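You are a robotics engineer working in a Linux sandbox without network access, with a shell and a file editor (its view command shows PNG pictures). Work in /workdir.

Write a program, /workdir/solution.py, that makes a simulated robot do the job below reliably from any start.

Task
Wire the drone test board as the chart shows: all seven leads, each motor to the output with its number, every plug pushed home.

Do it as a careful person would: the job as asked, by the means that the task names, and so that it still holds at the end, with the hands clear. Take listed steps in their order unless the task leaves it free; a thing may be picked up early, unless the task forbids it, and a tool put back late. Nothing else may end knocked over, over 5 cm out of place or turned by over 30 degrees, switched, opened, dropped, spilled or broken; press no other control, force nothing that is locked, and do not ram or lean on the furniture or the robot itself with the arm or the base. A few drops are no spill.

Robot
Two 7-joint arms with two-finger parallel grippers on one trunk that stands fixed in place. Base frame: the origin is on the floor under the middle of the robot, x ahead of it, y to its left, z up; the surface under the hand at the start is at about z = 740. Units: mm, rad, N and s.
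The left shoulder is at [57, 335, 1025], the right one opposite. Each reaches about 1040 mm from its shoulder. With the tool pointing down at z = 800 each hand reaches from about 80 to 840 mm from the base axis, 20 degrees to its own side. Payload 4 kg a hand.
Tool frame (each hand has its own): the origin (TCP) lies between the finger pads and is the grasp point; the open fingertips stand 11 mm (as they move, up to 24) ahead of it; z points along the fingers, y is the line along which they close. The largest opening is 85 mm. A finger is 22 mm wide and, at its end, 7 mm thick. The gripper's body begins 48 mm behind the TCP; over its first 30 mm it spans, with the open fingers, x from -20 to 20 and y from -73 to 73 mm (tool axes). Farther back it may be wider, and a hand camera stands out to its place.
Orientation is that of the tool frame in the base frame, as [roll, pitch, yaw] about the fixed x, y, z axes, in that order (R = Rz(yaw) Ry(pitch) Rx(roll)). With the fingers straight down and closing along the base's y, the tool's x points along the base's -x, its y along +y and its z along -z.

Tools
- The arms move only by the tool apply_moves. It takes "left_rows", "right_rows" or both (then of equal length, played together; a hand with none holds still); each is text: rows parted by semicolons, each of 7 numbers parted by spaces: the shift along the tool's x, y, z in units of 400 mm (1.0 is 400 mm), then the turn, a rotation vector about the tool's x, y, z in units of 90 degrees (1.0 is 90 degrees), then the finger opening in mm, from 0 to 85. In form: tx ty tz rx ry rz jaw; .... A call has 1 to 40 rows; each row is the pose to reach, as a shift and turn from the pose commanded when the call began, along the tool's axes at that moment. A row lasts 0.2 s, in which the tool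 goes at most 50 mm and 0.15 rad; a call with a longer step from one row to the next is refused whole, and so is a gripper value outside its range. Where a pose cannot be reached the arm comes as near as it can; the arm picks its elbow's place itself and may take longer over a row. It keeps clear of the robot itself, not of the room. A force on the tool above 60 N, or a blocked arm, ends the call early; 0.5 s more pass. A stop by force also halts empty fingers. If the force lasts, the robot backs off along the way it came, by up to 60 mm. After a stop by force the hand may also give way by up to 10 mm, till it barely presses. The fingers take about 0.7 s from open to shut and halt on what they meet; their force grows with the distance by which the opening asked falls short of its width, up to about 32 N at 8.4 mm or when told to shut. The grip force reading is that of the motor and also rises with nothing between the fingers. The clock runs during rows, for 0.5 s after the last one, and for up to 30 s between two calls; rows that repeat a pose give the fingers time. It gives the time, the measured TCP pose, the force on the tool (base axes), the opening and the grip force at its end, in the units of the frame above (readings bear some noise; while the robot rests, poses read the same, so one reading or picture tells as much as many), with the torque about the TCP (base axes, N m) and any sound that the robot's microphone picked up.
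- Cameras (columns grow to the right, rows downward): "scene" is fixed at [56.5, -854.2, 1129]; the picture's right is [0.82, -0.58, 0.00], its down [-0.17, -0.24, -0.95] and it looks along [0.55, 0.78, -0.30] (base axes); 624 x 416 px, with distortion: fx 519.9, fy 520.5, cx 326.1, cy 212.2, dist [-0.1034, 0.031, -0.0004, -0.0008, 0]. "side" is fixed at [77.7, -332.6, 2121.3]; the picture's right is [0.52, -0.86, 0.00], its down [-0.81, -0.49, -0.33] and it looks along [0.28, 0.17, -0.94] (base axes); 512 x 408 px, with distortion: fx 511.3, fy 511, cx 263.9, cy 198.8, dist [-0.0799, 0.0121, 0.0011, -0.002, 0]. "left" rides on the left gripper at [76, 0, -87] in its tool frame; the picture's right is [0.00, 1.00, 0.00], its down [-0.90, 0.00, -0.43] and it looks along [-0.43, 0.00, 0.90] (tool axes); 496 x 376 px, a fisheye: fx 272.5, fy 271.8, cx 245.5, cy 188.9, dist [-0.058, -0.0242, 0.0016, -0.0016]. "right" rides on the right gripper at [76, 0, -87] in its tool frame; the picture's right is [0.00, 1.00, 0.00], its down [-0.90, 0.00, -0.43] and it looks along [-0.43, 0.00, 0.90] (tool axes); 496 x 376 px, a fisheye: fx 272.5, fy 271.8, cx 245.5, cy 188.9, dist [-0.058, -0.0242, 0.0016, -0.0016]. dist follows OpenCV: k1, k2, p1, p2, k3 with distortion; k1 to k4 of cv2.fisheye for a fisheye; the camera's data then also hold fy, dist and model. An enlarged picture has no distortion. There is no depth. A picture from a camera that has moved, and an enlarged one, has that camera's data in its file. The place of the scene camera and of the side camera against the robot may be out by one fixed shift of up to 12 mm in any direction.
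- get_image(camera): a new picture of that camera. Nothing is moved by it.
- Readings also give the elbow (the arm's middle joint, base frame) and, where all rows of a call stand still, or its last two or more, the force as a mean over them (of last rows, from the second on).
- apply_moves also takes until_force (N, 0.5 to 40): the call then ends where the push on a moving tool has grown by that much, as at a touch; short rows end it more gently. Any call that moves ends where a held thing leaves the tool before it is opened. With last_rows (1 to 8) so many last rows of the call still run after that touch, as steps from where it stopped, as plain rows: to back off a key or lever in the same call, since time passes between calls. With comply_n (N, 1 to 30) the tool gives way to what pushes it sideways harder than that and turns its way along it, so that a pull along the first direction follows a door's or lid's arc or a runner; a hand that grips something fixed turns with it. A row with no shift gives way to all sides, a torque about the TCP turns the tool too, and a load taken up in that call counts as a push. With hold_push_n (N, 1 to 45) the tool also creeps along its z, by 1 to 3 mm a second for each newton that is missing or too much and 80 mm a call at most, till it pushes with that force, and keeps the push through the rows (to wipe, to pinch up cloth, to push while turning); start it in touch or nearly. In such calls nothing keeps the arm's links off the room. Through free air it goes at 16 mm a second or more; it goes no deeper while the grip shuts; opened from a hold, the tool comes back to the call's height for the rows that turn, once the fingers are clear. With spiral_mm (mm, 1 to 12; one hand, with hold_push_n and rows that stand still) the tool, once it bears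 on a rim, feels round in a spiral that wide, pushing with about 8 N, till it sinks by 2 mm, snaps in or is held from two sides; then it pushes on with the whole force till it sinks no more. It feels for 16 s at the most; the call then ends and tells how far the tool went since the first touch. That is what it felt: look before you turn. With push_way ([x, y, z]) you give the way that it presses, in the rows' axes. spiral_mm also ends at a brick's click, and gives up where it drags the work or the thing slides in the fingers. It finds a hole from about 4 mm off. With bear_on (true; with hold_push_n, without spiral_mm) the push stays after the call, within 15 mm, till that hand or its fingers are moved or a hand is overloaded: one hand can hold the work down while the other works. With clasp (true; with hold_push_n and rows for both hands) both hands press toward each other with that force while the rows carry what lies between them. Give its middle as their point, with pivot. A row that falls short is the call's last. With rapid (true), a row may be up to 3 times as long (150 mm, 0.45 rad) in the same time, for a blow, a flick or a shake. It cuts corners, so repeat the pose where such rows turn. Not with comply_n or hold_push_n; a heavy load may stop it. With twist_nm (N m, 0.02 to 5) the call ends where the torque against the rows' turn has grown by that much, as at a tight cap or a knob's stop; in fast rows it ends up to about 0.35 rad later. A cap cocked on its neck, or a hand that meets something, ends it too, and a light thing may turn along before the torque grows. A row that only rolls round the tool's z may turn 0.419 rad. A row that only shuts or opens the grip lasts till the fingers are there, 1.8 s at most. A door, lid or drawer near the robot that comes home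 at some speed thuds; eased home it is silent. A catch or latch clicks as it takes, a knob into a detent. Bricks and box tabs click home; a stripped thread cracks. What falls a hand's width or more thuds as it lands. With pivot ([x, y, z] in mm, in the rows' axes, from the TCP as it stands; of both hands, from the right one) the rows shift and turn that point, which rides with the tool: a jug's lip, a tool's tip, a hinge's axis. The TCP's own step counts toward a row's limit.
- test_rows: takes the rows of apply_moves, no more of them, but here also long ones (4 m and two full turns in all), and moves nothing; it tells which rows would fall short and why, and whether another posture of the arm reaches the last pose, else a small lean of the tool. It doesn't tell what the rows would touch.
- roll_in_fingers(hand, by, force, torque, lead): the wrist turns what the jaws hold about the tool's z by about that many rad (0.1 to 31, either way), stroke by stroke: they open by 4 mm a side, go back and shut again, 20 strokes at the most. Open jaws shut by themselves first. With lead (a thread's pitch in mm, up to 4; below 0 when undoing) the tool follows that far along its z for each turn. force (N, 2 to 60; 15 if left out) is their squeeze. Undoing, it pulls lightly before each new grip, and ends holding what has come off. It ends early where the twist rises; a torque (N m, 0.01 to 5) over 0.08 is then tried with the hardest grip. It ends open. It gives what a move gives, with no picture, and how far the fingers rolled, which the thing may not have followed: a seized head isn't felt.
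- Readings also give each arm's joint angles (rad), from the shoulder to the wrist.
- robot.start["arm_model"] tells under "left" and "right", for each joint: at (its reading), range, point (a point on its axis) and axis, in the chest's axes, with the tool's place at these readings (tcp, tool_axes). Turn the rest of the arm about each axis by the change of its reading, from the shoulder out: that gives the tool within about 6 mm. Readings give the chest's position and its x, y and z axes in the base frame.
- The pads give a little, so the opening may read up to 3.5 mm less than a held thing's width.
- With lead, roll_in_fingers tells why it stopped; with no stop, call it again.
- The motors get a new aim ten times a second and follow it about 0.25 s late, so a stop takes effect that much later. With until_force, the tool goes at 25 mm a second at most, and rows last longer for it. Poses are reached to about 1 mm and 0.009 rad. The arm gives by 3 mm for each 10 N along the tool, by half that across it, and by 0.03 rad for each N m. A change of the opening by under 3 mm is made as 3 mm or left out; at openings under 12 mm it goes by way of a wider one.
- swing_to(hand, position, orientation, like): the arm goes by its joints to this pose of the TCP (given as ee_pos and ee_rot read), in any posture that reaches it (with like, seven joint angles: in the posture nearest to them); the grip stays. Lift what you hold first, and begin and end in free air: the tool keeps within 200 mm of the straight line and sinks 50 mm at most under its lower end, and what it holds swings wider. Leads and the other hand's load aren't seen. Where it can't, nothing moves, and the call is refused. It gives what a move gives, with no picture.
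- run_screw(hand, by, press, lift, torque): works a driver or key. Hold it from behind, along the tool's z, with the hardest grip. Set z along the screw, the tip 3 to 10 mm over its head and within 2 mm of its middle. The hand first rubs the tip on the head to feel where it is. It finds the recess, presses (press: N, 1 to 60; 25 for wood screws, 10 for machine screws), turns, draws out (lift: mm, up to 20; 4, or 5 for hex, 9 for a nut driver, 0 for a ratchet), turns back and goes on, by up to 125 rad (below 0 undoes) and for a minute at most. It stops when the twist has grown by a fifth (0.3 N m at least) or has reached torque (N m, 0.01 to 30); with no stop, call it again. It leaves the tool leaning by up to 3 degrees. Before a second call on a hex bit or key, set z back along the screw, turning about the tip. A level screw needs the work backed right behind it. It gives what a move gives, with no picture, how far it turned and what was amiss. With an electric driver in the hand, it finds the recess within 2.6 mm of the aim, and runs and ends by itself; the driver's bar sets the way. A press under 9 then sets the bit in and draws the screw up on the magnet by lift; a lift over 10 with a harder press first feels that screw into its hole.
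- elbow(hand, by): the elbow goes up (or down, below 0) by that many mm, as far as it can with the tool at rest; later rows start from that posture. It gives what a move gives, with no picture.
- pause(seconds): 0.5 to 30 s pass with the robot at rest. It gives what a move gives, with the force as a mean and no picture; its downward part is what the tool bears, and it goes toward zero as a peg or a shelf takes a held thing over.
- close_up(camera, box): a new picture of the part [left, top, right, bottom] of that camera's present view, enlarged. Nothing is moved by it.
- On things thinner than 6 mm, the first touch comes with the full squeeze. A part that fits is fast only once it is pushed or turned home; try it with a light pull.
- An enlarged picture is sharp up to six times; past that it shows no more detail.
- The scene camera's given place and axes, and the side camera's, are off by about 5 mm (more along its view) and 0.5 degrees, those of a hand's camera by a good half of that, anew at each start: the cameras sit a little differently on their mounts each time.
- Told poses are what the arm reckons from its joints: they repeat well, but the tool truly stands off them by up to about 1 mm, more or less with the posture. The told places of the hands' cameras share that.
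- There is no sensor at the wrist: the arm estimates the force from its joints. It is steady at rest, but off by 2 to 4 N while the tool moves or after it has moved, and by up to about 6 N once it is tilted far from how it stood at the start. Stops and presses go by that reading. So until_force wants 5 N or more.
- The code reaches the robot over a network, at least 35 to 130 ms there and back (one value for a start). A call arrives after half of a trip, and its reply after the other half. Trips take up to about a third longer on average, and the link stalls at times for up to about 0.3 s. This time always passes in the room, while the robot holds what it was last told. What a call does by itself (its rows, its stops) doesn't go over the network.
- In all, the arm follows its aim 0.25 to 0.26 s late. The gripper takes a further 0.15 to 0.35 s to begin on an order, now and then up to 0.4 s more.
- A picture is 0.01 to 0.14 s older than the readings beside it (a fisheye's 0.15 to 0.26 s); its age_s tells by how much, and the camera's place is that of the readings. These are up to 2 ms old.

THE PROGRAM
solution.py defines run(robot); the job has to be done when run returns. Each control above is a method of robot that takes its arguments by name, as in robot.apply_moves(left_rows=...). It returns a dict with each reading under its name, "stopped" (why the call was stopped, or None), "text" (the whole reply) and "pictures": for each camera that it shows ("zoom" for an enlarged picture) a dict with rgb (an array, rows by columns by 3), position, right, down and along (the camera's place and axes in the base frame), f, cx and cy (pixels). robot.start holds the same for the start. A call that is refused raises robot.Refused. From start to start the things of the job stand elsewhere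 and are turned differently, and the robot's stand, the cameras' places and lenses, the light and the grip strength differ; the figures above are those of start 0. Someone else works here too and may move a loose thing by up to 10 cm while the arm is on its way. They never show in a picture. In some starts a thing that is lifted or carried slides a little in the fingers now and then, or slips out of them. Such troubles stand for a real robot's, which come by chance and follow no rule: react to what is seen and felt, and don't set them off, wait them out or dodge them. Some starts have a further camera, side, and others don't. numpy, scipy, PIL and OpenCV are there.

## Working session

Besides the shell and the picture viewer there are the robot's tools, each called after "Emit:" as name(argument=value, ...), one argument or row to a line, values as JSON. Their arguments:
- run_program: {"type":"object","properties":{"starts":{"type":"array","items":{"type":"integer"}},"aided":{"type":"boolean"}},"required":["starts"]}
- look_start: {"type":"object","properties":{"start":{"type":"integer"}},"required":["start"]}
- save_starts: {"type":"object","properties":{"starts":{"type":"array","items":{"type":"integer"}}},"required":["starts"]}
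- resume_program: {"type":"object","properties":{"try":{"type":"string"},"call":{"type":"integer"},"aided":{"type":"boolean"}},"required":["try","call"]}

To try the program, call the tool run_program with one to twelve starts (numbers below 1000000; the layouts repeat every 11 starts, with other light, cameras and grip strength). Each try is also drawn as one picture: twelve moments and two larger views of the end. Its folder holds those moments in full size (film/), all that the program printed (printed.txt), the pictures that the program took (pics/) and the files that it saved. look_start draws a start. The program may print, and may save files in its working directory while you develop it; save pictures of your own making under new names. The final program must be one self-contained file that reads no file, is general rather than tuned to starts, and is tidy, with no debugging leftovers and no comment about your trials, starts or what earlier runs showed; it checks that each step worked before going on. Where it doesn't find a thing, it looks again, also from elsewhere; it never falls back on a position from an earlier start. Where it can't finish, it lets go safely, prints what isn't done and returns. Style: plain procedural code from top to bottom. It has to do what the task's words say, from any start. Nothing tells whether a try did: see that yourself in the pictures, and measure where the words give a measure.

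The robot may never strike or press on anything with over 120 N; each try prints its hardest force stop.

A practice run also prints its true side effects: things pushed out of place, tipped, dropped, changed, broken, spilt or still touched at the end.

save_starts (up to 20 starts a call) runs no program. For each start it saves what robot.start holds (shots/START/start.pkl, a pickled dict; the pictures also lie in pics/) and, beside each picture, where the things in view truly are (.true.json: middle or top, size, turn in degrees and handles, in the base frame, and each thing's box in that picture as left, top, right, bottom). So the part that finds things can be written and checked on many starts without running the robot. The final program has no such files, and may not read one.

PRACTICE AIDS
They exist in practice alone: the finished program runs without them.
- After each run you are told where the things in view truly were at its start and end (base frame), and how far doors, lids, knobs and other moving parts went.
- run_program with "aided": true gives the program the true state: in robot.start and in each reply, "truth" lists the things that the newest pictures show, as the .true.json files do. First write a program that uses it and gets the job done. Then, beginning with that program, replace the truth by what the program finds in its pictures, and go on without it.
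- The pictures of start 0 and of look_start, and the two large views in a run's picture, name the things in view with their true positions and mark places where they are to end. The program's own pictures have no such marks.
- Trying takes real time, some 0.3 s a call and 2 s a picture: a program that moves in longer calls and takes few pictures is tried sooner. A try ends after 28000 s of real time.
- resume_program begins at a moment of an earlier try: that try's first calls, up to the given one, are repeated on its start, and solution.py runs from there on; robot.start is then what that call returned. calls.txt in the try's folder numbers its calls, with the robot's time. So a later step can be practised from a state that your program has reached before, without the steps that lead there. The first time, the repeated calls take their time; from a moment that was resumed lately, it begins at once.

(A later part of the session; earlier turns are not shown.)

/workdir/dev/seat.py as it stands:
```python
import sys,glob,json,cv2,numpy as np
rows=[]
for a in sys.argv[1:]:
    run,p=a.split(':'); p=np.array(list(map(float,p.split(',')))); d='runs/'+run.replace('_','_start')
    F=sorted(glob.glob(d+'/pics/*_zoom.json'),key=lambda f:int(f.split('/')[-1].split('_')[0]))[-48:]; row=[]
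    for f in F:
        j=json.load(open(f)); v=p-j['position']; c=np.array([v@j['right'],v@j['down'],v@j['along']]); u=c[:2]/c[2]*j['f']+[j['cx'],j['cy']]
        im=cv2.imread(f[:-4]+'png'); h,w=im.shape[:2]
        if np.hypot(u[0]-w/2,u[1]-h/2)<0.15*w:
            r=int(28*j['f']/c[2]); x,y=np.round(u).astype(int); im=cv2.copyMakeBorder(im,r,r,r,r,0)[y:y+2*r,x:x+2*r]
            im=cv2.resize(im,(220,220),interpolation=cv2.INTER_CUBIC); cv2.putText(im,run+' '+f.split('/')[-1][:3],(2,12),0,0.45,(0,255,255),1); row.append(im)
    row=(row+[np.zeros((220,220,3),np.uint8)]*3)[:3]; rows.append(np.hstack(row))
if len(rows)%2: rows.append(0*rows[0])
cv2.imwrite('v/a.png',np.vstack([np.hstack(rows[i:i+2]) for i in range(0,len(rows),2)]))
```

Emit:
run_program(
  starts=[8000,8001,8002,8003,8004,8005,8006,8007,8008,8009,8010,8011],
)

```text
start 8000: the program ran to its end; ended at 1181 s after 696 calls; force stops 0; side effects: none; picture: runs/052_start8000/film.png
truly, at the start (base frame, mm): red power lead middle [655.0, 216.0, 743.0]; yellow power plug middle [516.0, 180.0, 745.0], turned -75.0 degrees; yellow power plug middle [795.0, 253.0, 745.0], turned -75.0 degrees; red power lead middle [578.0, -279.0, 743.0]; yellow power plug middle [435.0, -296.0, 745.0], turned -83.0 degrees; yellow power plug middle [721.0, -262.0, 745.0], turned -83.0 degrees; red power lead middle [666.0, 286.0, 744.0]; yellow power plug middle [526.0, 252.0, 746.0], turned -74.0 degrees; yellow power plug middle [807.0, 315.0, 745.0], turned -78.0 degrees; red power lead middle [548.0, -342.0, 743.0]; yellow power plug middle [404.0, -356.0, 745.0], turned -84.0 degrees; yellow power plug middle [691.0, -329.0, 745.0], turned -84.0 degrees; black barrel lead middle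 [569.0, 219.0, 743.0]; black barrel plug middle [425.0, 220.0, 745.0], turned -91.0 degrees; black barrel plug middle [712.0, 214.0, 746.0], turned -95.0 degrees; blue network lead middle [680.0, -397.0, 744.0]
truly, at the end (base frame, mm): red power lead middle [673.0, -138.0, 864.0]; yellow power plug middle [659.0, -106.0, 789.0], turned 90.0 degrees; yellow power plug middle [659.0, -178.0, 789.0], turned 90.0 degrees; red power lead middle [564.0, 41.0, 846.0]; yellow power plug middle [615.0, 6.0, 789.0], turned 90.0 degrees; yellow power plug middle [551.0, 78.0, 789.0], turned 90.0 degrees; red power lead middle [588.0, -139.0, 857.0]; yellow power plug middle [615.0, -106.0, 789.0], turned 90.0 degrees; yellow power plug middle [551.0, -178.0, 789.0], turned 90.0 degrees; red power lead middle [690.0, 37.0, 839.0]; yellow power plug middle [659.0, 6.0, 789.0], turned 90.0 degrees; yellow power plug middle [659.0, 78.0, 789.0], turned 90.0 degrees; black barrel lead middle [605.0, -51.0, 866.0]; black barrel plug middle [553.0, -50.0, 789.0], turned 90.0 degrees; black barrel plug middle [637.0, -50.0, 789.0], turned 90.0 degrees; blue network lead middle [582.0, 33.0, 865.0]
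OUT 3 to MOTOR 3: stopped in row 4 (left hand): the held thing left the tool
OUT 3 to MOTOR 3: stopped in row 8 (left hand): the held thing left the tool
All seven leads are plugged in.

start 8001: the program ran to its end; ended at 1302 s after 819 calls; force stops 0; side effects: none; picture: runs/052_start8001/film.png
truly, at the start (base frame, mm): red power lead middle [548.0, 176.0, 743.0]; yellow power plug middle [404.0, 186.0, 745.0], turned -94.0 degrees; yellow power plug middle [691.0, 166.0, 745.0], turned -94.0 degrees; red power lead middle [646.0, -308.0, 743.0]; yellow power plug middle [507.0, -269.0, 745.0], turned -106.0 degrees; yellow power plug middle [785.0, -347.0, 745.0], turned -106.0 degrees; red power lead middle [567.0, 238.0, 743.0]; yellow power plug middle [423.0, 230.0, 745.0], turned -87.0 degrees; yellow power plug middle [711.0, 245.0, 745.0], turned -87.0 degrees; red power lead middle [554.0, -345.0, 743.0]; yellow power plug middle [410.0, -345.0, 745.0], turned -90.0 degrees; yellow power plug middle [698.0, -345.0, 745.0], turned -90.0 degrees; black barrel lead middle [567.0, 288.0, 743.0]; black barrel plug middle [423.0, 286.0, 745.0], turned -89.0 degrees; black barrel plug middle [711.0, 291.0, 745.0], turned -89.0 degrees; blue network lead middle [674.0, -434.0, 744.0]
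truly, at the end (base frame, mm): red power lead middle [594.0, 39.0, 864.0]; yellow power plug middle [551.0, 78.0, 789.0], turned 90.0 degrees; yellow power plug middle [615.0, 6.0, 789.0], turned 90.0 degrees; red power lead middle [666.0, 41.0, 867.0]; yellow power plug middle [659.0, 6.0, 789.0], turned 90.0 degrees; yellow power plug middle [659.0, 78.0, 789.0], turned 90.0 degrees; red power lead middle [590.0, -138.0, 856.0]; yellow power plug middle [615.0, -106.0, 789.0], turned 90.0 degrees; yellow power plug middle [551.0, -178.0, 789.0], turned 90.0 degrees; red power lead middle [667.0, -141.0, 867.0]; yellow power plug middle [659.0, -178.0, 789.0], turned 90.0 degrees; yellow power plug middle [659.0, -106.0, 789.0], turned 90.0 degrees; black barrel lead middle [606.0, -14.0, 820.0]; black barrel plug middle [553.0, -50.0, 789.0], turned 90.0 degrees; black barrel plug middle [636.0, -50.0, 789.0], turned 91.0 degrees; blue network lead middle [580.0, 37.0, 865.0]
the plug in computer 12 V has come out
All seven leads are plugged in.

start 8002: the program ran to its end; ended at 1020 s after 648 calls; force stops 0; side effects: none; picture: runs/052_start8002/film.png
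truly, at the start (base frame, mm): red power lead middle [575.0, 180.0, 743.0]; yellow power plug middle [431.0, 174.0, 745.0], turned -88.0 degrees; yellow power plug middle [718.0, 186.0, 745.0], turned -88.0 degrees; red power lead middle [630.0, -283.0, 743.0]; yellow power plug middle [488.0, -307.0, 745.0], turned -80.0 degrees; yellow power plug middle [772.0, -258.0, 745.0], turned -80.0 degrees; red power lead middle [647.0, 275.0, 743.0]; yellow power plug middle [503.0, 270.0, 745.0], turned -88.0 degrees; yellow power plug middle [791.0, 281.0, 745.0], turned -88.0 degrees; red power lead middle [678.0, -371.0, 743.0]; yellow power plug middle [534.0, -376.0, 745.0], turned -88.0 degrees; yellow power plug middle [822.0, -366.0, 745.0], turned -88.0 degrees; black barrel lead middle [552.0, 289.0, 743.0]; black barrel plug middle [408.0, 280.0, 745.0], turned -86.0 degrees; black barrel plug middle [695.0, 299.0, 745.0], turned -86.0 degrees; blue network lead middle [690.0, -422.0, 744.0]
truly, at the end (base frame, mm): red power lead middle [594.0, 42.0, 863.0]; yellow power plug middle [550.0, 78.0, 789.0], turned 90.0 degrees; yellow power plug middle [615.0, 6.0, 789.0], turned 90.0 degrees; red power lead middle [666.0, 42.0, 867.0]; yellow power plug middle [659.0, 6.0, 789.0], turned 90.0 degrees; yellow power plug middle [659.0, 78.0, 789.0], turned 90.0 degrees; red power lead middle [589.0, -139.0, 856.0]; yellow power plug middle [615.0, -106.0, 789.0], turned 90.0 degrees; yellow power plug middle [551.0, -178.0, 789.0], turned 90.0 degrees; red power lead middle [667.0, -141.0, 867.0]; yellow power plug middle [659.0, -178.0, 789.0], turned 90.0 degrees; yellow power plug middle [659.0, -106.0, 789.0], turned 90.0 degrees; black barrel lead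 middle [605.0, -52.0, 866.0]; black barrel plug middle [553.0, -50.0, 789.0], turned 90.0 degrees; black barrel plug middle [638.0, -50.0, 789.0], turned 90.0 degrees; blue network lead middle [582.0, 38.0, 865.0]
OUT 3 to MOTOR 3: stopped in row 6 (left hand): the held thing left the tool
OUT 4 to MOTOR 4: stopped in row 11 (left hand): the held thing left the tool
All seven leads are plugged in.

start 8003: the program ran to its end; ended at 1028 s after 638 calls; force stops 0; side effects: none; picture: runs/052_start8003/film.png
truly, at the start (base frame, mm): red power lead middle [645.0, 238.0, 743.0]; yellow power plug middle [505.0, 204.0, 745.0], turned -73.0 degrees; yellow power plug middle [787.0, 257.0, 745.0], turned -86.0 degrees; red power lead middle [557.0, -303.0, 743.0]; yellow power plug middle [413.0, -304.0, 745.0], turned -90.0 degrees; yellow power plug middle [701.0, -302.0, 745.0], turned -90.0 degrees; red power lead middle [576.0, 240.0, 746.0]; yellow power plug middle [433.0, 253.0, 745.0], turned -90.0 degrees; yellow power plug middle [715.0, 205.0, 746.0], turned -109.0 degrees; red power lead middle [675.0, -353.0, 743.0]; yellow power plug middle [532.0, -340.0, 745.0], turned -95.0 degrees; yellow power plug middle [818.0, -367.0, 745.0], turned -95.0 degrees; black barrel lead middle [656.0, 306.0, 743.0]; black barrel plug middle [516.0, 273.0, 745.0], turned -77.0 degrees; black barrel plug middle [796.0, 338.0, 745.0], turned -77.0 degrees; blue network lead middle [680.0, -419.0, 744.0]
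truly, at the end (base frame, mm): red power lead middle [580.0, -142.0, 857.0]; yellow power plug middle [615.0, -106.0, 789.0], turned 90.0 degrees; yellow power plug middle [551.0, -178.0, 789.0], turned 90.0 degrees; red power lead middle [662.0, 46.0, 867.0]; yellow power plug middle [659.0, 6.0, 789.0], turned 90.0 degrees; yellow power plug middle [659.0, 78.0, 789.0], turned 90.0 degrees; red power lead middle [668.0, -144.0, 866.0]; yellow power plug middle [659.0, -106.0, 789.0], turned 90.0 degrees; yellow power plug middle [659.0, -178.0, 789.0], turned 90.0 degrees; red power lead middle [558.0, 38.0, 846.0]; yellow power plug middle [615.0, 6.0, 789.0], turned 90.0 degrees; yellow power plug middle [551.0, 78.0, 789.0], turned 90.0 degrees; black barrel lead middle [604.0, -52.0, 866.0]; black barrel plug middle [553.0, -50.0, 789.0], turned 90.0 degrees; black barrel plug middle [637.0, -50.0, 789.0], turned 90.0 degrees; blue network lead middle [583.0, 34.0, 865.0]
All seven leads are plugged in.

start 8004: the program ran to its end; ended at 1033 s after 632 calls; force stops 0; side effects: none; picture: runs/052_start8004/film.png
truly, at the start (base frame, mm): red power lead middle [632.0, 176.0, 743.0]; yellow power plug middle [488.0, 174.0, 745.0], turned -84.0 degrees; yellow power plug middle [775.0, 163.0, 745.0], turned -98.0 degrees; red power lead middle [659.0, -321.0, 743.0]; yellow power plug middle [521.0, -281.0, 745.0], turned -103.0 degrees; yellow power plug middle [798.0, -360.0, 745.0], turned -102.0 degrees; red power lead middle [597.0, 213.0, 743.0]; yellow power plug middle [453.0, 215.0, 745.0], turned -91.0 degrees; yellow power plug middle [741.0, 210.0, 745.0], turned -91.0 degrees; red power lead middle [646.0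, -339.0, 746.0]; yellow power plug middle [510.0, -383.0, 745.0], turned -78.0 degrees; yellow power plug middle [770.0, -268.0, 746.0], turned -53.0 degrees; black barrel lead middle [667.0, 318.0, 743.0]; black barrel plug middle [526.0, 287.0, 745.0], turned -75.0 degrees; black barrel plug middle [807.0, 347.0, 745.0], turned -78.0 degrees; blue network lead middle [629.0, -439.0, 744.0]
truly, at the end (base frame, mm): red power lead middle [595.0, 41.0, 863.0]; yellow power plug middle [551.0, 78.0, 789.0], turned 90.0 degrees; yellow power plug middle [615.0, 6.0, 789.0], turned 90.0 degrees; red power lead middle [587.0, -137.0, 865.0]; yellow power plug middle [551.0, -178.0, 789.0], turned 90.0 degrees; yellow power plug middle [615.0, -106.0, 789.0], turned 90.0 degrees; red power lead middle [673.0, 44.0, 865.0]; yellow power plug middle [659.0, 78.0, 789.0], turned 90.0 degrees; yellow power plug middle [659.0, 6.0, 789.0], turned 90.0 degrees; red power lead middle [667.0, -141.0, 867.0]; yellow power plug middle [659.0, -178.0, 789.0], turned 90.0 degrees; yellow power plug middle [659.0, -106.0, 789.0], turned 90.0 degrees; black barrel lead middle [603.0, -53.0, 866.0]; black barrel plug middle [553.0, -50.0, 789.0], turned 90.0 degrees; black barrel plug middle [637.0, -50.0, 789.0], turned 90.0 degrees; blue network lead middle [582.0, 37.0, 865.0]
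All seven leads are plugged in.

start 8005: the program ran to its end; ended at 995 s after 636 calls; force stops 0; side effects: none; picture: runs/052_start8005/film.png
truly, at the start (base frame, mm): red power lead middle [668.0, 196.0, 745.0]; yellow power plug middle [525.0, 203.0, 746.0], turned -99.0 degrees; yellow power plug middle [812.0, 198.0, 745.0], turned -89.0 degrees; red power lead middle [593.0, -275.0, 744.0]; yellow power plug middle [451.0, -254.0, 745.0], turned -99.0 degrees; yellow power plug middle [736.0, -294.0, 748.0], turned -97.0 degrees; red power lead middle [593.0, 201.0, 743.0]; yellow power plug middle [457.0, 156.0, 745.0], turned -78.0 degrees; yellow power plug middle [727.0, 255.0, 745.0], turned -70.0 degrees; red power lead middle [671.0, -299.0, 743.0]; yellow power plug middle [528.0, -290.0, 745.0], turned -88.0 degrees; yellow power plug middle [812.0, -329.0, 745.0], turned -105.0 degrees; black barrel lead middle [650.0, 348.0, 743.0]; black barrel plug middle [511.0, 383.0, 745.0], turned -106.0 degrees; black barrel plug middle [787.0, 305.0, 745.0], turned -111.0 degrees; blue network lead middle [636.0, -388.0, 744.0]
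truly, at the end (base frame, mm): red power lead middle [590.0, 39.0, 865.0]; yellow power plug middle [615.0, 6.0, 789.0], turned 90.0 degrees; yellow power plug middle [551.0, 78.0, 789.0], turned 90.0 degrees; red power lead middle [588.0, -138.0, 865.0]; yellow power plug middle [551.0, -178.0, 789.0], turned 90.0 degrees; yellow power plug middle [615.0, -106.0, 789.0], turned 90.0 degrees; red power lead middle [673.0, 45.0, 864.0]; yellow power plug middle [659.0, 78.0, 789.0], turned 90.0 degrees; yellow power plug middle [659.0, 6.0, 789.0], turned 90.0 degrees; red power lead middle [668.0, -141.0, 867.0]; yellow power plug middle [659.0, -178.0, 789.0], turned 90.0 degrees; yellow power plug middle [659.0, -106.0, 789.0], turned 90.0 degrees; black barrel lead middle [603.0, -52.0, 866.0]; black barrel plug middle [553.0, -50.0, 789.0], turned 90.0 degrees; black barrel plug middle [637.0, -50.0, 789.0], turned 90.0 degrees; blue network lead middle [579.0, 38.0, 866.0]
All seven leads are plugged in.

start 8006: the program ran to its end; ended at 1040 s after 651 calls; force stops 0; side effects: none; picture: runs/052_start8006/film.png
truly, at the start (base frame, mm): red power lead middle [564.0, 193.0, 743.0]; yellow power plug middle [420.0, 203.0, 745.0], turned -94.0 degrees; yellow power plug middle [708.0, 184.0, 745.0], turned -94.0 degrees; red power lead middle [644.0, -325.0, 743.0]; yellow power plug middle [500.0, -309.0, 745.0], turned -96.0 degrees; yellow power plug middle [787.0, -342.0, 745.0], turned -96.0 degrees; red power lead middle [634.0, 213.0, 743.0]; yellow power plug middle [490.0, 218.0, 745.0], turned -92.0 degrees; yellow power plug middle [777.0, 208.0, 745.0], turned -92.0 degrees; red power lead middle [581.0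, -350.0, 743.0]; yellow power plug middle [437.0, -348.0, 745.0], turned -91.0 degrees; yellow power plug middle [725.0, -352.0, 745.0], turned -91.0 degrees; black barrel lead middle [697.0, 292.0, 743.0]; black barrel plug middle [553.0, 293.0, 745.0], turned -90.0 degrees; black barrel plug middle [840.0, 291.0, 745.0], turned -90.0 degrees; blue network lead middle [647.0, -425.0, 744.0]
truly, at the end (base frame, mm): red power lead middle [686.0, 44.0, 855.0]; yellow power plug middle [659.0, 78.0, 789.0], turned 90.0 degrees; yellow power plug middle [659.0, 6.0, 789.0], turned 90.0 degrees; red power lead middle [579.0, 41.0, 865.0]; yellow power plug middle [615.0, 6.0, 789.0], turned 90.0 degrees; yellow power plug middle [550.0, 78.0, 789.0], turned 90.0 degrees; red power lead middle [586.0, -140.0, 859.0]; yellow power plug middle [615.0, -106.0, 789.0], turned 90.0 degrees; yellow power plug middle [551.0, -178.0, 789.0], turned 90.0 degrees; red power lead middle [670.0, -146.0, 866.0]; yellow power plug middle [659.0, -178.0, 789.0], turned 90.0 degrees; yellow power plug middle [659.0, -106.0, 789.0], turned 90.0 degrees; black barrel lead middle [603.0, -52.0, 867.0]; black barrel plug middle [553.0, -50.0, 789.0], turned 90.0 degrees; black barrel plug middle [637.0, -50.0, 789.0], turned 90.0 degrees; blue network lead middle [582.0, 33.0, 865.0]
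OUT 3 to MOTOR 3: stopped in row 23 (right hand): the held thing left the tool
All seven leads are plugged in.

start 8007: the program ran to its end; ended at 1044 s after 640 calls; force stops 0; side effects: none; picture: runs/052_start8007/film.png
truly, at the start (base frame, mm): red power lead middle [558.0, 186.0, 743.0]; yellow power plug middle [415.0, 165.0, 745.0], turned -82.0 degrees; yellow power plug middle [701.0, 206.0, 745.0], turned -82.0 degrees; red power lead middle [571.0, -273.0, 743.0]; yellow power plug middle [428.0, -263.0, 745.0], turned -94.0 degrees; yellow power plug middle [715.0, -284.0, 745.0], turned -94.0 degrees; red power lead middle [625.0, 241.0, 743.0]; yellow power plug middle [481.0, 246.0, 745.0], turned -92.0 degrees; yellow power plug middle [769.0, 235.0, 745.0], turned -92.0 degrees; red power lead middle [630.0, -328.0, 745.0]; yellow power plug middle [493.0, -371.0, 745.0], turned -71.0 degrees; yellow power plug middle [770.0, -293.0, 745.0], turned -78.0 degrees; black barrel lead middle [582.0, 291.0, 743.0]; black barrel plug middle [438.0, 289.0, 745.0], turned -89.0 degrees; black barrel plug middle [726.0, 293.0, 745.0], turned -89.0 degrees; blue network lead middle [629.0, -333.0, 744.0]
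truly, at the end (base frame, mm): red power lead middle [671.0, -142.0, 865.0]; yellow power plug middle [659.0, -106.0, 789.0], turned 90.0 degrees; yellow power plug middle [659.0, -178.0, 789.0], turned 90.0 degrees; red power lead middle [559.0, 37.0, 845.0]; yellow power plug middle [615.0, 6.0, 789.0], turned 90.0 degrees; yellow power plug middle [551.0, 78.0, 789.0], turned 90.0 degrees; red power lead middle [589.0, -139.0, 855.0]; yellow power plug middle [615.0, -106.0, 789.0], turned 90.0 degrees; yellow power plug middle [551.0, -178.0, 789.0], turned 90.0 degrees; red power lead middle [660.0, 47.0, 867.0]; yellow power plug middle [659.0, 6.0, 789.0], turned 90.0 degrees; yellow power plug middle [659.0, 78.0, 789.0], turned 90.0 degrees; black barrel lead middle [604.0, -54.0, 866.0]; black barrel plug middle [553.0, -50.0, 789.0], turned 89.0 degrees; black barrel plug middle [637.0, -50.0, 789.0], turned 90.0 degrees; blue network lead middle [582.0, 33.0, 865.0]
All seven leads are plugged in.

start 8008: the program ran to its end; ended at 1014 s after 630 calls; force stops 0; side effects: none; picture: runs/052_start8008/film.png
truly, at the start (base frame, mm): red power lead middle [605.0, 208.0, 745.0]; yellow power plug middle [461.0, 210.0, 745.0], turned -92.0 degrees; yellow power plug middle [749.0, 210.0, 746.0], turned -89.0 degrees; red power lead middle [558.0, -275.0, 743.0]; yellow power plug middle [414.0, -281.0, 745.0], turned -88.0 degrees; yellow power plug middle [702.0, -269.0, 745.0], turned -88.0 degrees; red power lead middle [666.0, 209.0, 743.0]; yellow power plug middle [533.0, 262.0, 745.0], turned -111.0 degrees; yellow power plug middle [799.0, 154.0, 745.0], turned -112.0 degrees; red power lead middle [583.0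, -324.0, 743.0]; yellow power plug middle [439.0, -327.0, 745.0], turned -89.0 degrees; yellow power plug middle [727.0, -322.0, 745.0], turned -89.0 degrees; black barrel lead middle [611.0, 283.0, 743.0]; black barrel plug middle [467.0, 290.0, 745.0], turned -92.0 degrees; black barrel plug middle [755.0, 277.0, 745.0], turned -92.0 degrees; blue network lead middle [625.0, -417.0, 744.0]
truly, at the end (base frame, mm): red power lead middle [585.0, -142.0, 858.0]; yellow power plug middle [615.0, -106.0, 789.0], turned 90.0 degrees; yellow power plug middle [551.0, -178.0, 789.0], turned 90.0 degrees; red power lead middle [664.0, 43.0, 867.0]; yellow power plug middle [659.0, 6.0, 789.0], turned 90.0 degrees; yellow power plug middle [659.0, 78.0, 789.0], turned 90.0 degrees; red power lead middle [591.0, 41.0, 865.0]; yellow power plug middle [551.0, 78.0, 789.0], turned 90.0 degrees; yellow power plug middle [615.0, 6.0, 789.0], turned 90.0 degrees; red power lead middle [668.0, -141.0, 867.0]; yellow power plug middle [659.0, -178.0, 789.0], turned 90.0 degrees; yellow power plug middle [659.0, -106.0, 789.0], turned 90.0 degrees; black barrel lead middle [603.0, -53.0, 866.0]; black barrel plug middle [553.0, -50.0, 789.0], turned 90.0 degrees; black barrel plug middle [637.0, -50.0, 789.0], turned 90.0 degrees; blue network lead middle [580.0, 36.0, 865.0]
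All seven leads are plugged in.

start 8009: the program ran to its end; ended at 1322 s after 768 calls; force stops 0; side effects: none; picture: runs/052_start8009/film.png
truly, at the start (base frame, mm): red power lead middle [601.0, 167.0, 743.0]; yellow power plug middle [457.0, 182.0, 745.0], turned -96.0 degrees; yellow power plug middle [744.0, 153.0, 745.0], turned -96.0 degrees; red power lead middle [692.0, -321.0, 746.0]; yellow power plug middle [549.0, -303.0, 746.0], turned -98.0 degrees; yellow power plug middle [835.0, -332.0, 745.0], turned -92.0 degrees; red power lead middle [602.0, 245.0, 743.0]; yellow power plug middle [458.0, 252.0, 745.0], turned -93.0 degrees; yellow power plug middle [746.0, 238.0, 745.0], turned -93.0 degrees; red power lead middle [658.0, -321.0, 743.0]; yellow power plug middle [521.0, -364.0, 745.0], turned -78.0 degrees; yellow power plug middle [791.0, -265.0, 745.0], turned -67.0 degrees; black barrel lead middle [679.0, 307.0, 743.0]; black barrel plug middle [535.0, 317.0, 745.0], turned -94.0 degrees; black barrel plug middle [822.0, 298.0, 745.0], turned -94.0 degrees; blue network lead middle [587.0, -395.0, 744.0]
truly, at the end (base frame, mm): red power lead middle [607.0, 53.0, 818.0]; yellow power plug middle [551.0, 78.0, 789.0], turned 90.0 degrees; yellow power plug middle [615.0, 6.0, 789.0], turned 90.0 degrees; red power lead middle [589.0, -138.0, 865.0]; yellow power plug middle [551.0, -178.0, 789.0], turned 90.0 degrees; yellow power plug middle [615.0, -106.0, 789.0], turned 90.0 degrees; red power lead middle [673.0, 44.0, 865.0]; yellow power plug middle [660.0, 78.0, 789.0], turned 90.0 degrees; yellow power plug middle [659.0, 6.0, 789.0], turned 90.0 degrees; red power lead middle [667.0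, -141.0, 867.0]; yellow power plug middle [659.0, -178.0, 789.0], turned 90.0 degrees; yellow power plug middle [659.0, -106.0, 789.0], turned 90.0 degrees; black barrel lead middle [604.0, -53.0, 866.0]; black barrel plug middle [553.0, -50.0, 789.0], turned 90.0 degrees; black barrel plug middle [637.0, -50.0, 789.0], turned 90.0 degrees; blue network lead middle [583.0, 34.0, 865.0]
OUT 2 to MOTOR 2: stopped in row 6 (left hand): the held thing left the tool
USB to CAMERA: stopped in row 7 (right hand): the held thing left the tool
USB to CAMERA: stopped in row 14 (left hand): the held thing left the tool
USB to CAMERA: the hanging plug is not to be made out
USB to CAMERA: the hanging plug is not to be made out
All seven leads are plugged in.

start 8010: the program ran to its end; ended at 1022 s after 629 calls; force stops 0; side effects: none; picture: runs/052_start8010/film.png
truly, at the start (base frame, mm): red power lead middle [577.0, 186.0, 743.0]; yellow power plug middle [434.0, 168.0, 745.0], turned -83.0 degrees; yellow power plug middle [720.0, 204.0, 745.0], turned -83.0 degrees; red power lead middle [665.0, -270.0, 743.0]; yellow power plug middle [521.0, -272.0, 745.0], turned -89.0 degrees; yellow power plug middle [809.0, -269.0, 745.0], turned -89.0 degrees; red power lead middle [682.0, 261.0, 743.0]; yellow power plug middle [538.0, 253.0, 745.0], turned -87.0 degrees; yellow power plug middle [826.0, 268.0, 745.0], turned -87.0 degrees; red power lead middle [697.0, -349.0, 743.0]; yellow power plug middle [554.0, -368.0, 745.0], turned -83.0 degrees; yellow power plug middle [840.0, -331.0, 745.0], turned -83.0 degrees; black barrel lead middle [573.0, 342.0, 743.0]; black barrel plug middle [439.0, 392.0, 745.0], turned -108.0 degrees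; black barrel plug middle [708.0, 293.0, 745.0], turned -107.0 degrees; blue network lead middle [594.0, -316.0, 744.0]
truly, at the end (base frame, mm): red power lead middle [594.0, 40.0, 864.0]; yellow power plug middle [551.0, 78.0, 789.0], turned 90.0 degrees; yellow power plug middle [615.0, 6.0, 789.0], turned 90.0 degrees; red power lead middle [668.0, 41.0, 867.0]; yellow power plug middle [659.0, 6.0, 789.0], turned 90.0 degrees; yellow power plug middle [659.0, 78.0, 789.0], turned 90.0 degrees; red power lead middle [669.0, -144.0, 865.0]; yellow power plug middle [659.0, -106.0, 789.0], turned 90.0 degrees; yellow power plug middle [659.0, -178.0, 789.0], turned 90.0 degrees; red power lead middle [588.0, -139.0, 865.0]; yellow power plug middle [551.0, -178.0, 789.0], turned 90.0 degrees; yellow power plug middle [615.0, -106.0, 789.0], turned 90.0 degrees; black barrel lead middle [605.0, -52.0, 866.0]; black barrel plug middle [553.0, -50.0, 789.0], turned 90.0 degrees; black barrel plug middle [637.0, -50.0, 789.0], turned 90.0 degrees; blue network lead middle [580.0, 37.0, 865.0]
All seven leads are plugged in.

start 8011: the program ran to its end; ended at 1155 s after 698 calls; force stops 0; side effects: none; picture: runs/052_start8011/film.png
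truly, at the start (base frame, mm): red power lead middle [655.0, 216.0, 743.0]; yellow power plug middle [516.0, 180.0, 745.0], turned -75.0 degrees; yellow power plug middle [795.0, 253.0, 745.0], turned -75.0 degrees; red power lead middle [578.0, -279.0, 743.0]; yellow power plug middle [435.0, -296.0, 745.0], turned -83.0 degrees; yellow power plug middle [721.0, -261.0, 745.0], turned -83.0 degrees; red power lead middle [665.0, 286.0, 744.0]; yellow power plug middle [525.0, 253.0, 746.0], turned -74.0 degrees; yellow power plug middle [806.0, 315.0, 745.0], turned -78.0 degrees; red power lead middle [548.0, -342.0, 743.0]; yellow power plug middle [405.0, -356.0, 745.0], turned -84.0 degrees; yellow power plug middle [691.0, -328.0, 745.0], turned -84.0 degrees; black barrel lead middle [569.0, 219.0, 743.0]; black barrel plug middle [425.0, 221.0, 745.0], turned -91.0 degrees; black barrel plug middle [712.0, 214.0, 746.0], turned -95.0 degrees; blue network lead middle [680.0, -396.0, 744.0]
truly, at the end (base frame, mm): red power lead middle [674.0, -139.0, 864.0]; yellow power plug middle [659.0, -106.0, 789.0], turned 90.0 degrees; yellow power plug middle [659.0, -178.0, 789.0], turned 90.0 degrees; red power lead middle [614.0, 52.0, 821.0]; yellow power plug middle [615.0, 6.0, 789.0], turned 90.0 degrees; yellow power plug middle [551.0, 78.0, 789.0], turned 90.0 degrees; red power lead middle [583.0, -140.0, 860.0]; yellow power plug middle [615.0, -106.0, 789.0], turned 90.0 degrees; yellow power plug middle [551.0, -178.0, 789.0], turned 90.0 degrees; red power lead middle [662.0, 46.0, 867.0]; yellow power plug middle [659.0, 6.0, 789.0], turned 90.0 degrees; yellow power plug middle [659.0, 78.0, 789.0], turned 90.0 degrees; black barrel lead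 middle [603.0, -52.0, 866.0]; black barrel plug middle [553.0, -50.0, 789.0], turned 90.0 degrees; black barrel plug middle [637.0, -50.0, 789.0], turned 90.0 degrees; blue network lead middle [583.0, 33.0, 865.0]
OUT 2 to MOTOR 2: stopped in row 6 (right hand): the held thing left the tool
OUT 2 to MOTOR 2: stopped in row 6 (left hand): the held thing left the tool
All seven leads are plugged in.
```

```bash
cd /workdir; python3 dev/seat.py 052_8009:607,78,789 052_8011:607,78,789 052_8001:553,-4,789 052_8001:553,-50,789 052_8009:607,-178,789 052_8009:553,-96,789; cp v/a.png v/s.png; python3 dev/ends.py runs/052_start*; cmp solution.py runs/052_start8000/solution.py && echo same; grep -n -E "note\(|open\(|pickle|truth|debug" solution.py; head -22 solution.py
```

```text
same
"""Wires the drone test board as its chart shows.

The hands' cameras find the board and then, lead by lead, a plug on the table. One hand lifts the lead, the hands
take turns at its hanging end till each holds one plug from behind, and both plugs are pushed in till they snap.
After a mishap the job goes on from what the hands still hold. At the end every plug is looked at once more.
Lengths are in mm, angles in degrees, poses 4 x 4 matrices.
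"""
import time
from contextlib import suppress
from itertools import product
from types import SimpleNamespace

import cv2
import numpy as np
from scipy.ndimage import gaussian_filter1d, maximum_filter
from scipy.optimize import least_squares
from scipy.spatial.transform import Rotation

# ---------------------------------------------------------------- geometry

X, Y, Z = np.eye(3)
DOWN = np.diag([-1.0, 1.0, -1.0])
```

View /workdir/v/a.png

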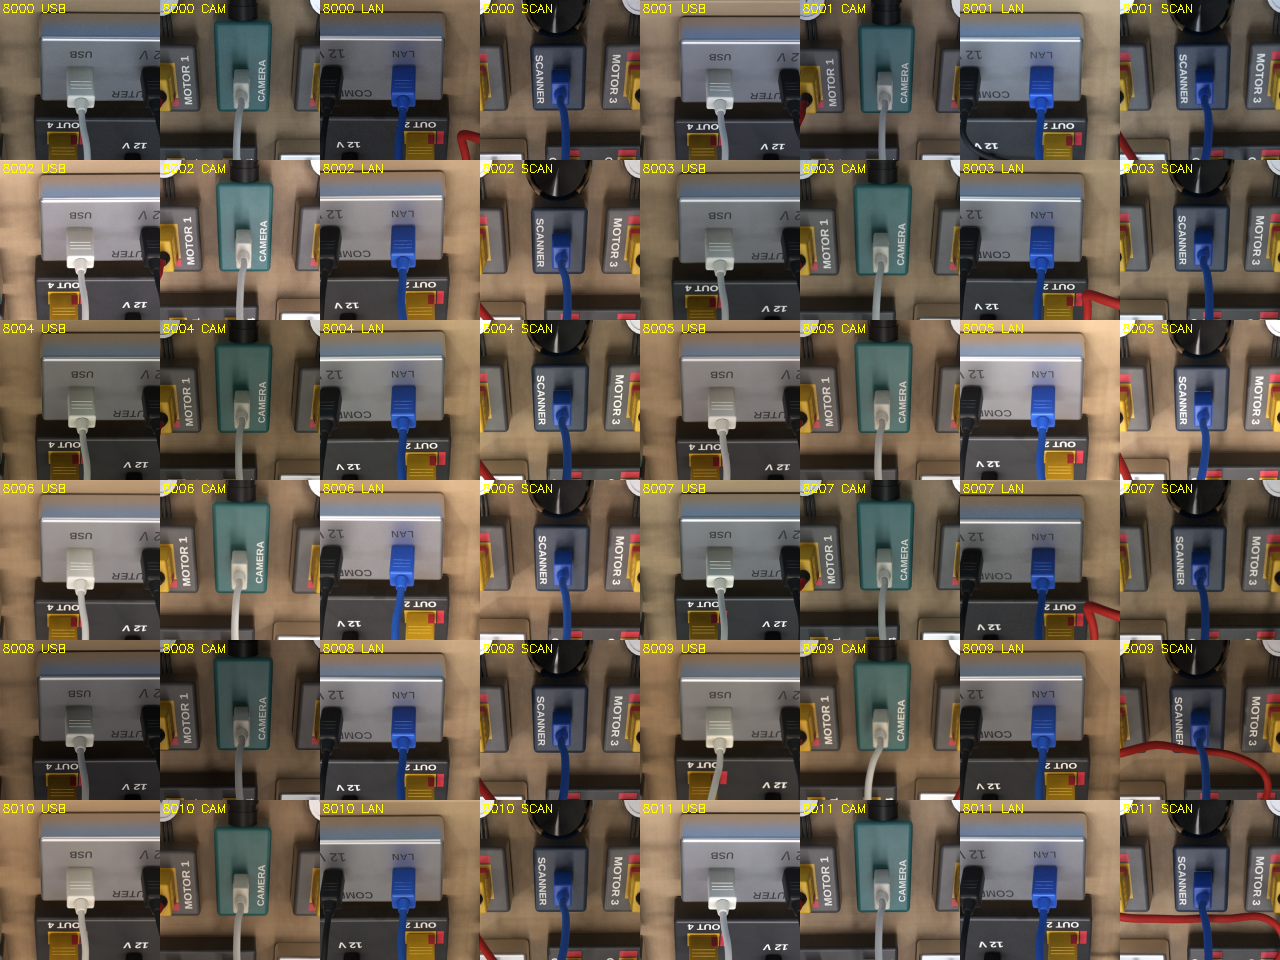

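View /workdir/v/s.png

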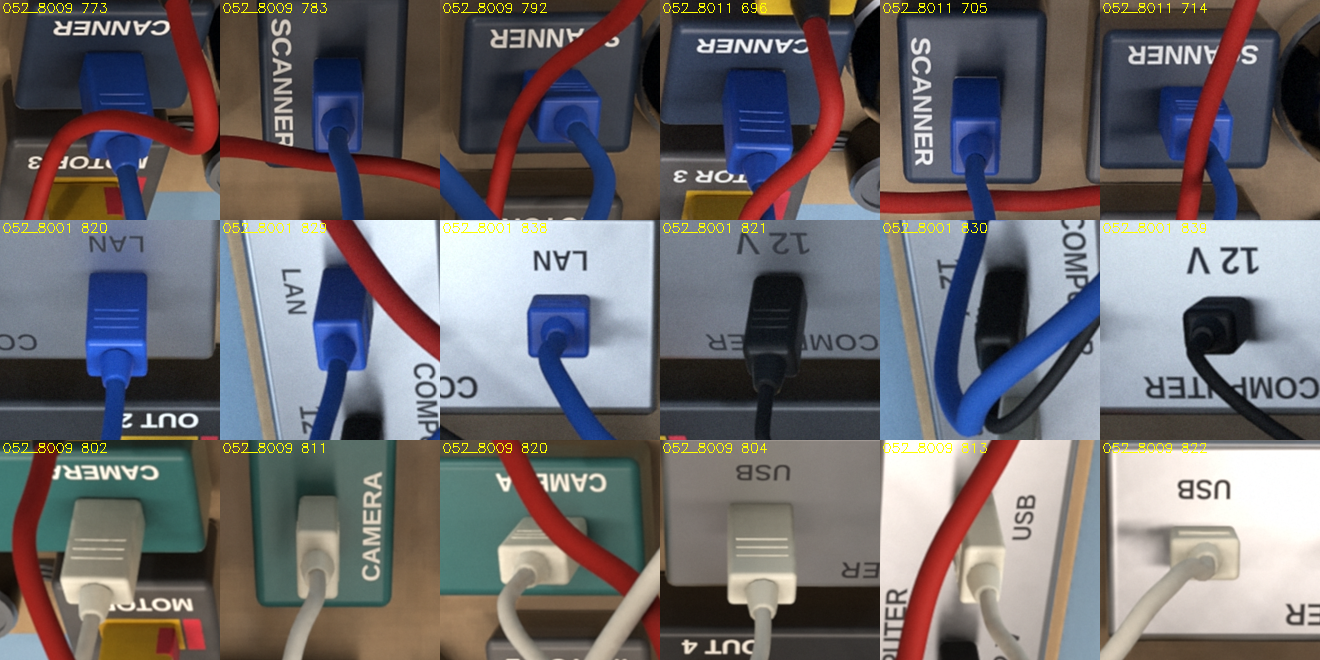

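View /workdir/runs/052_start8001/film.png

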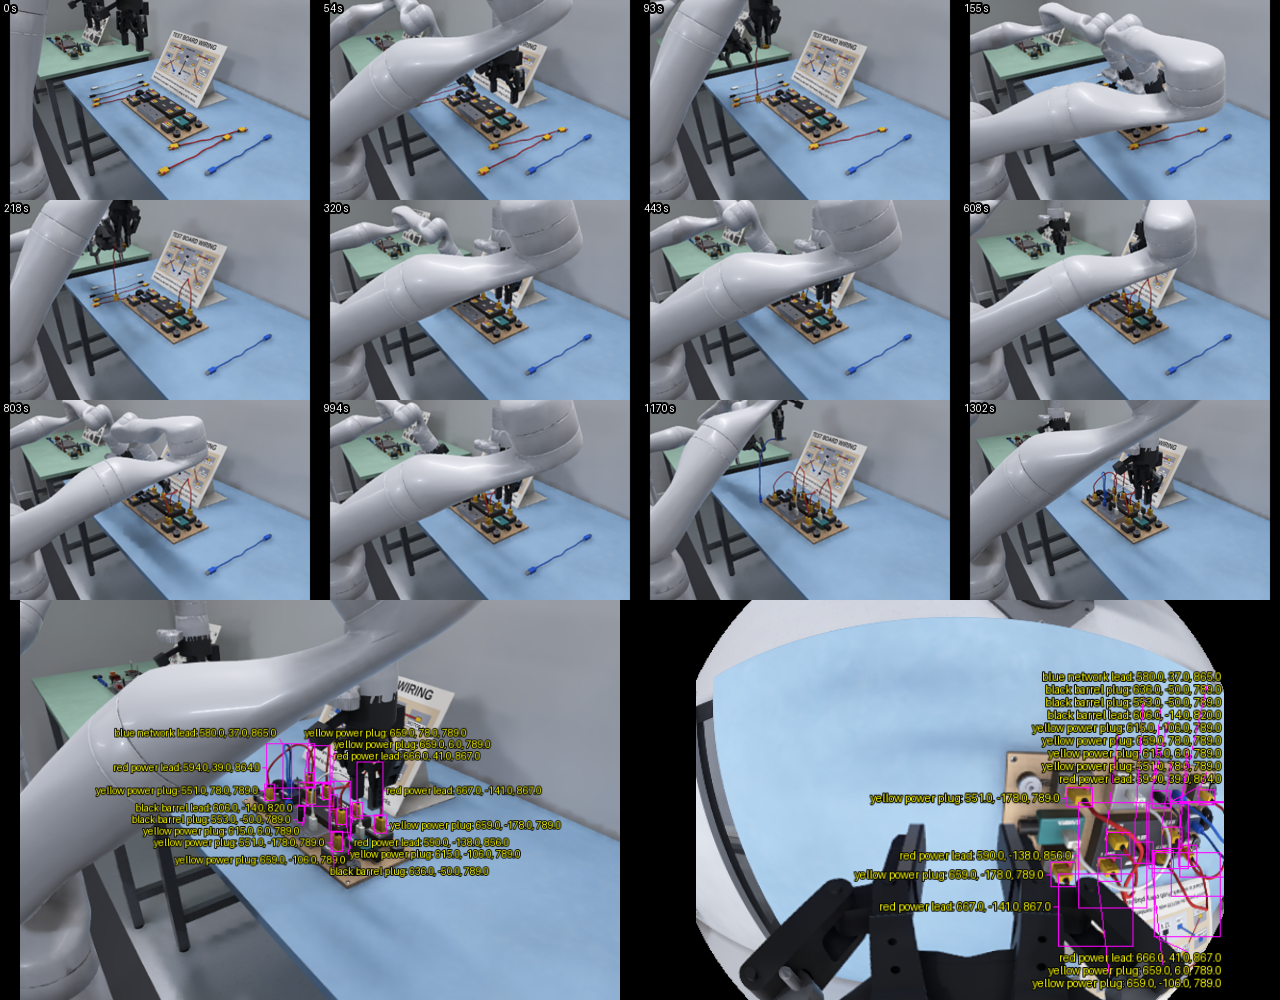

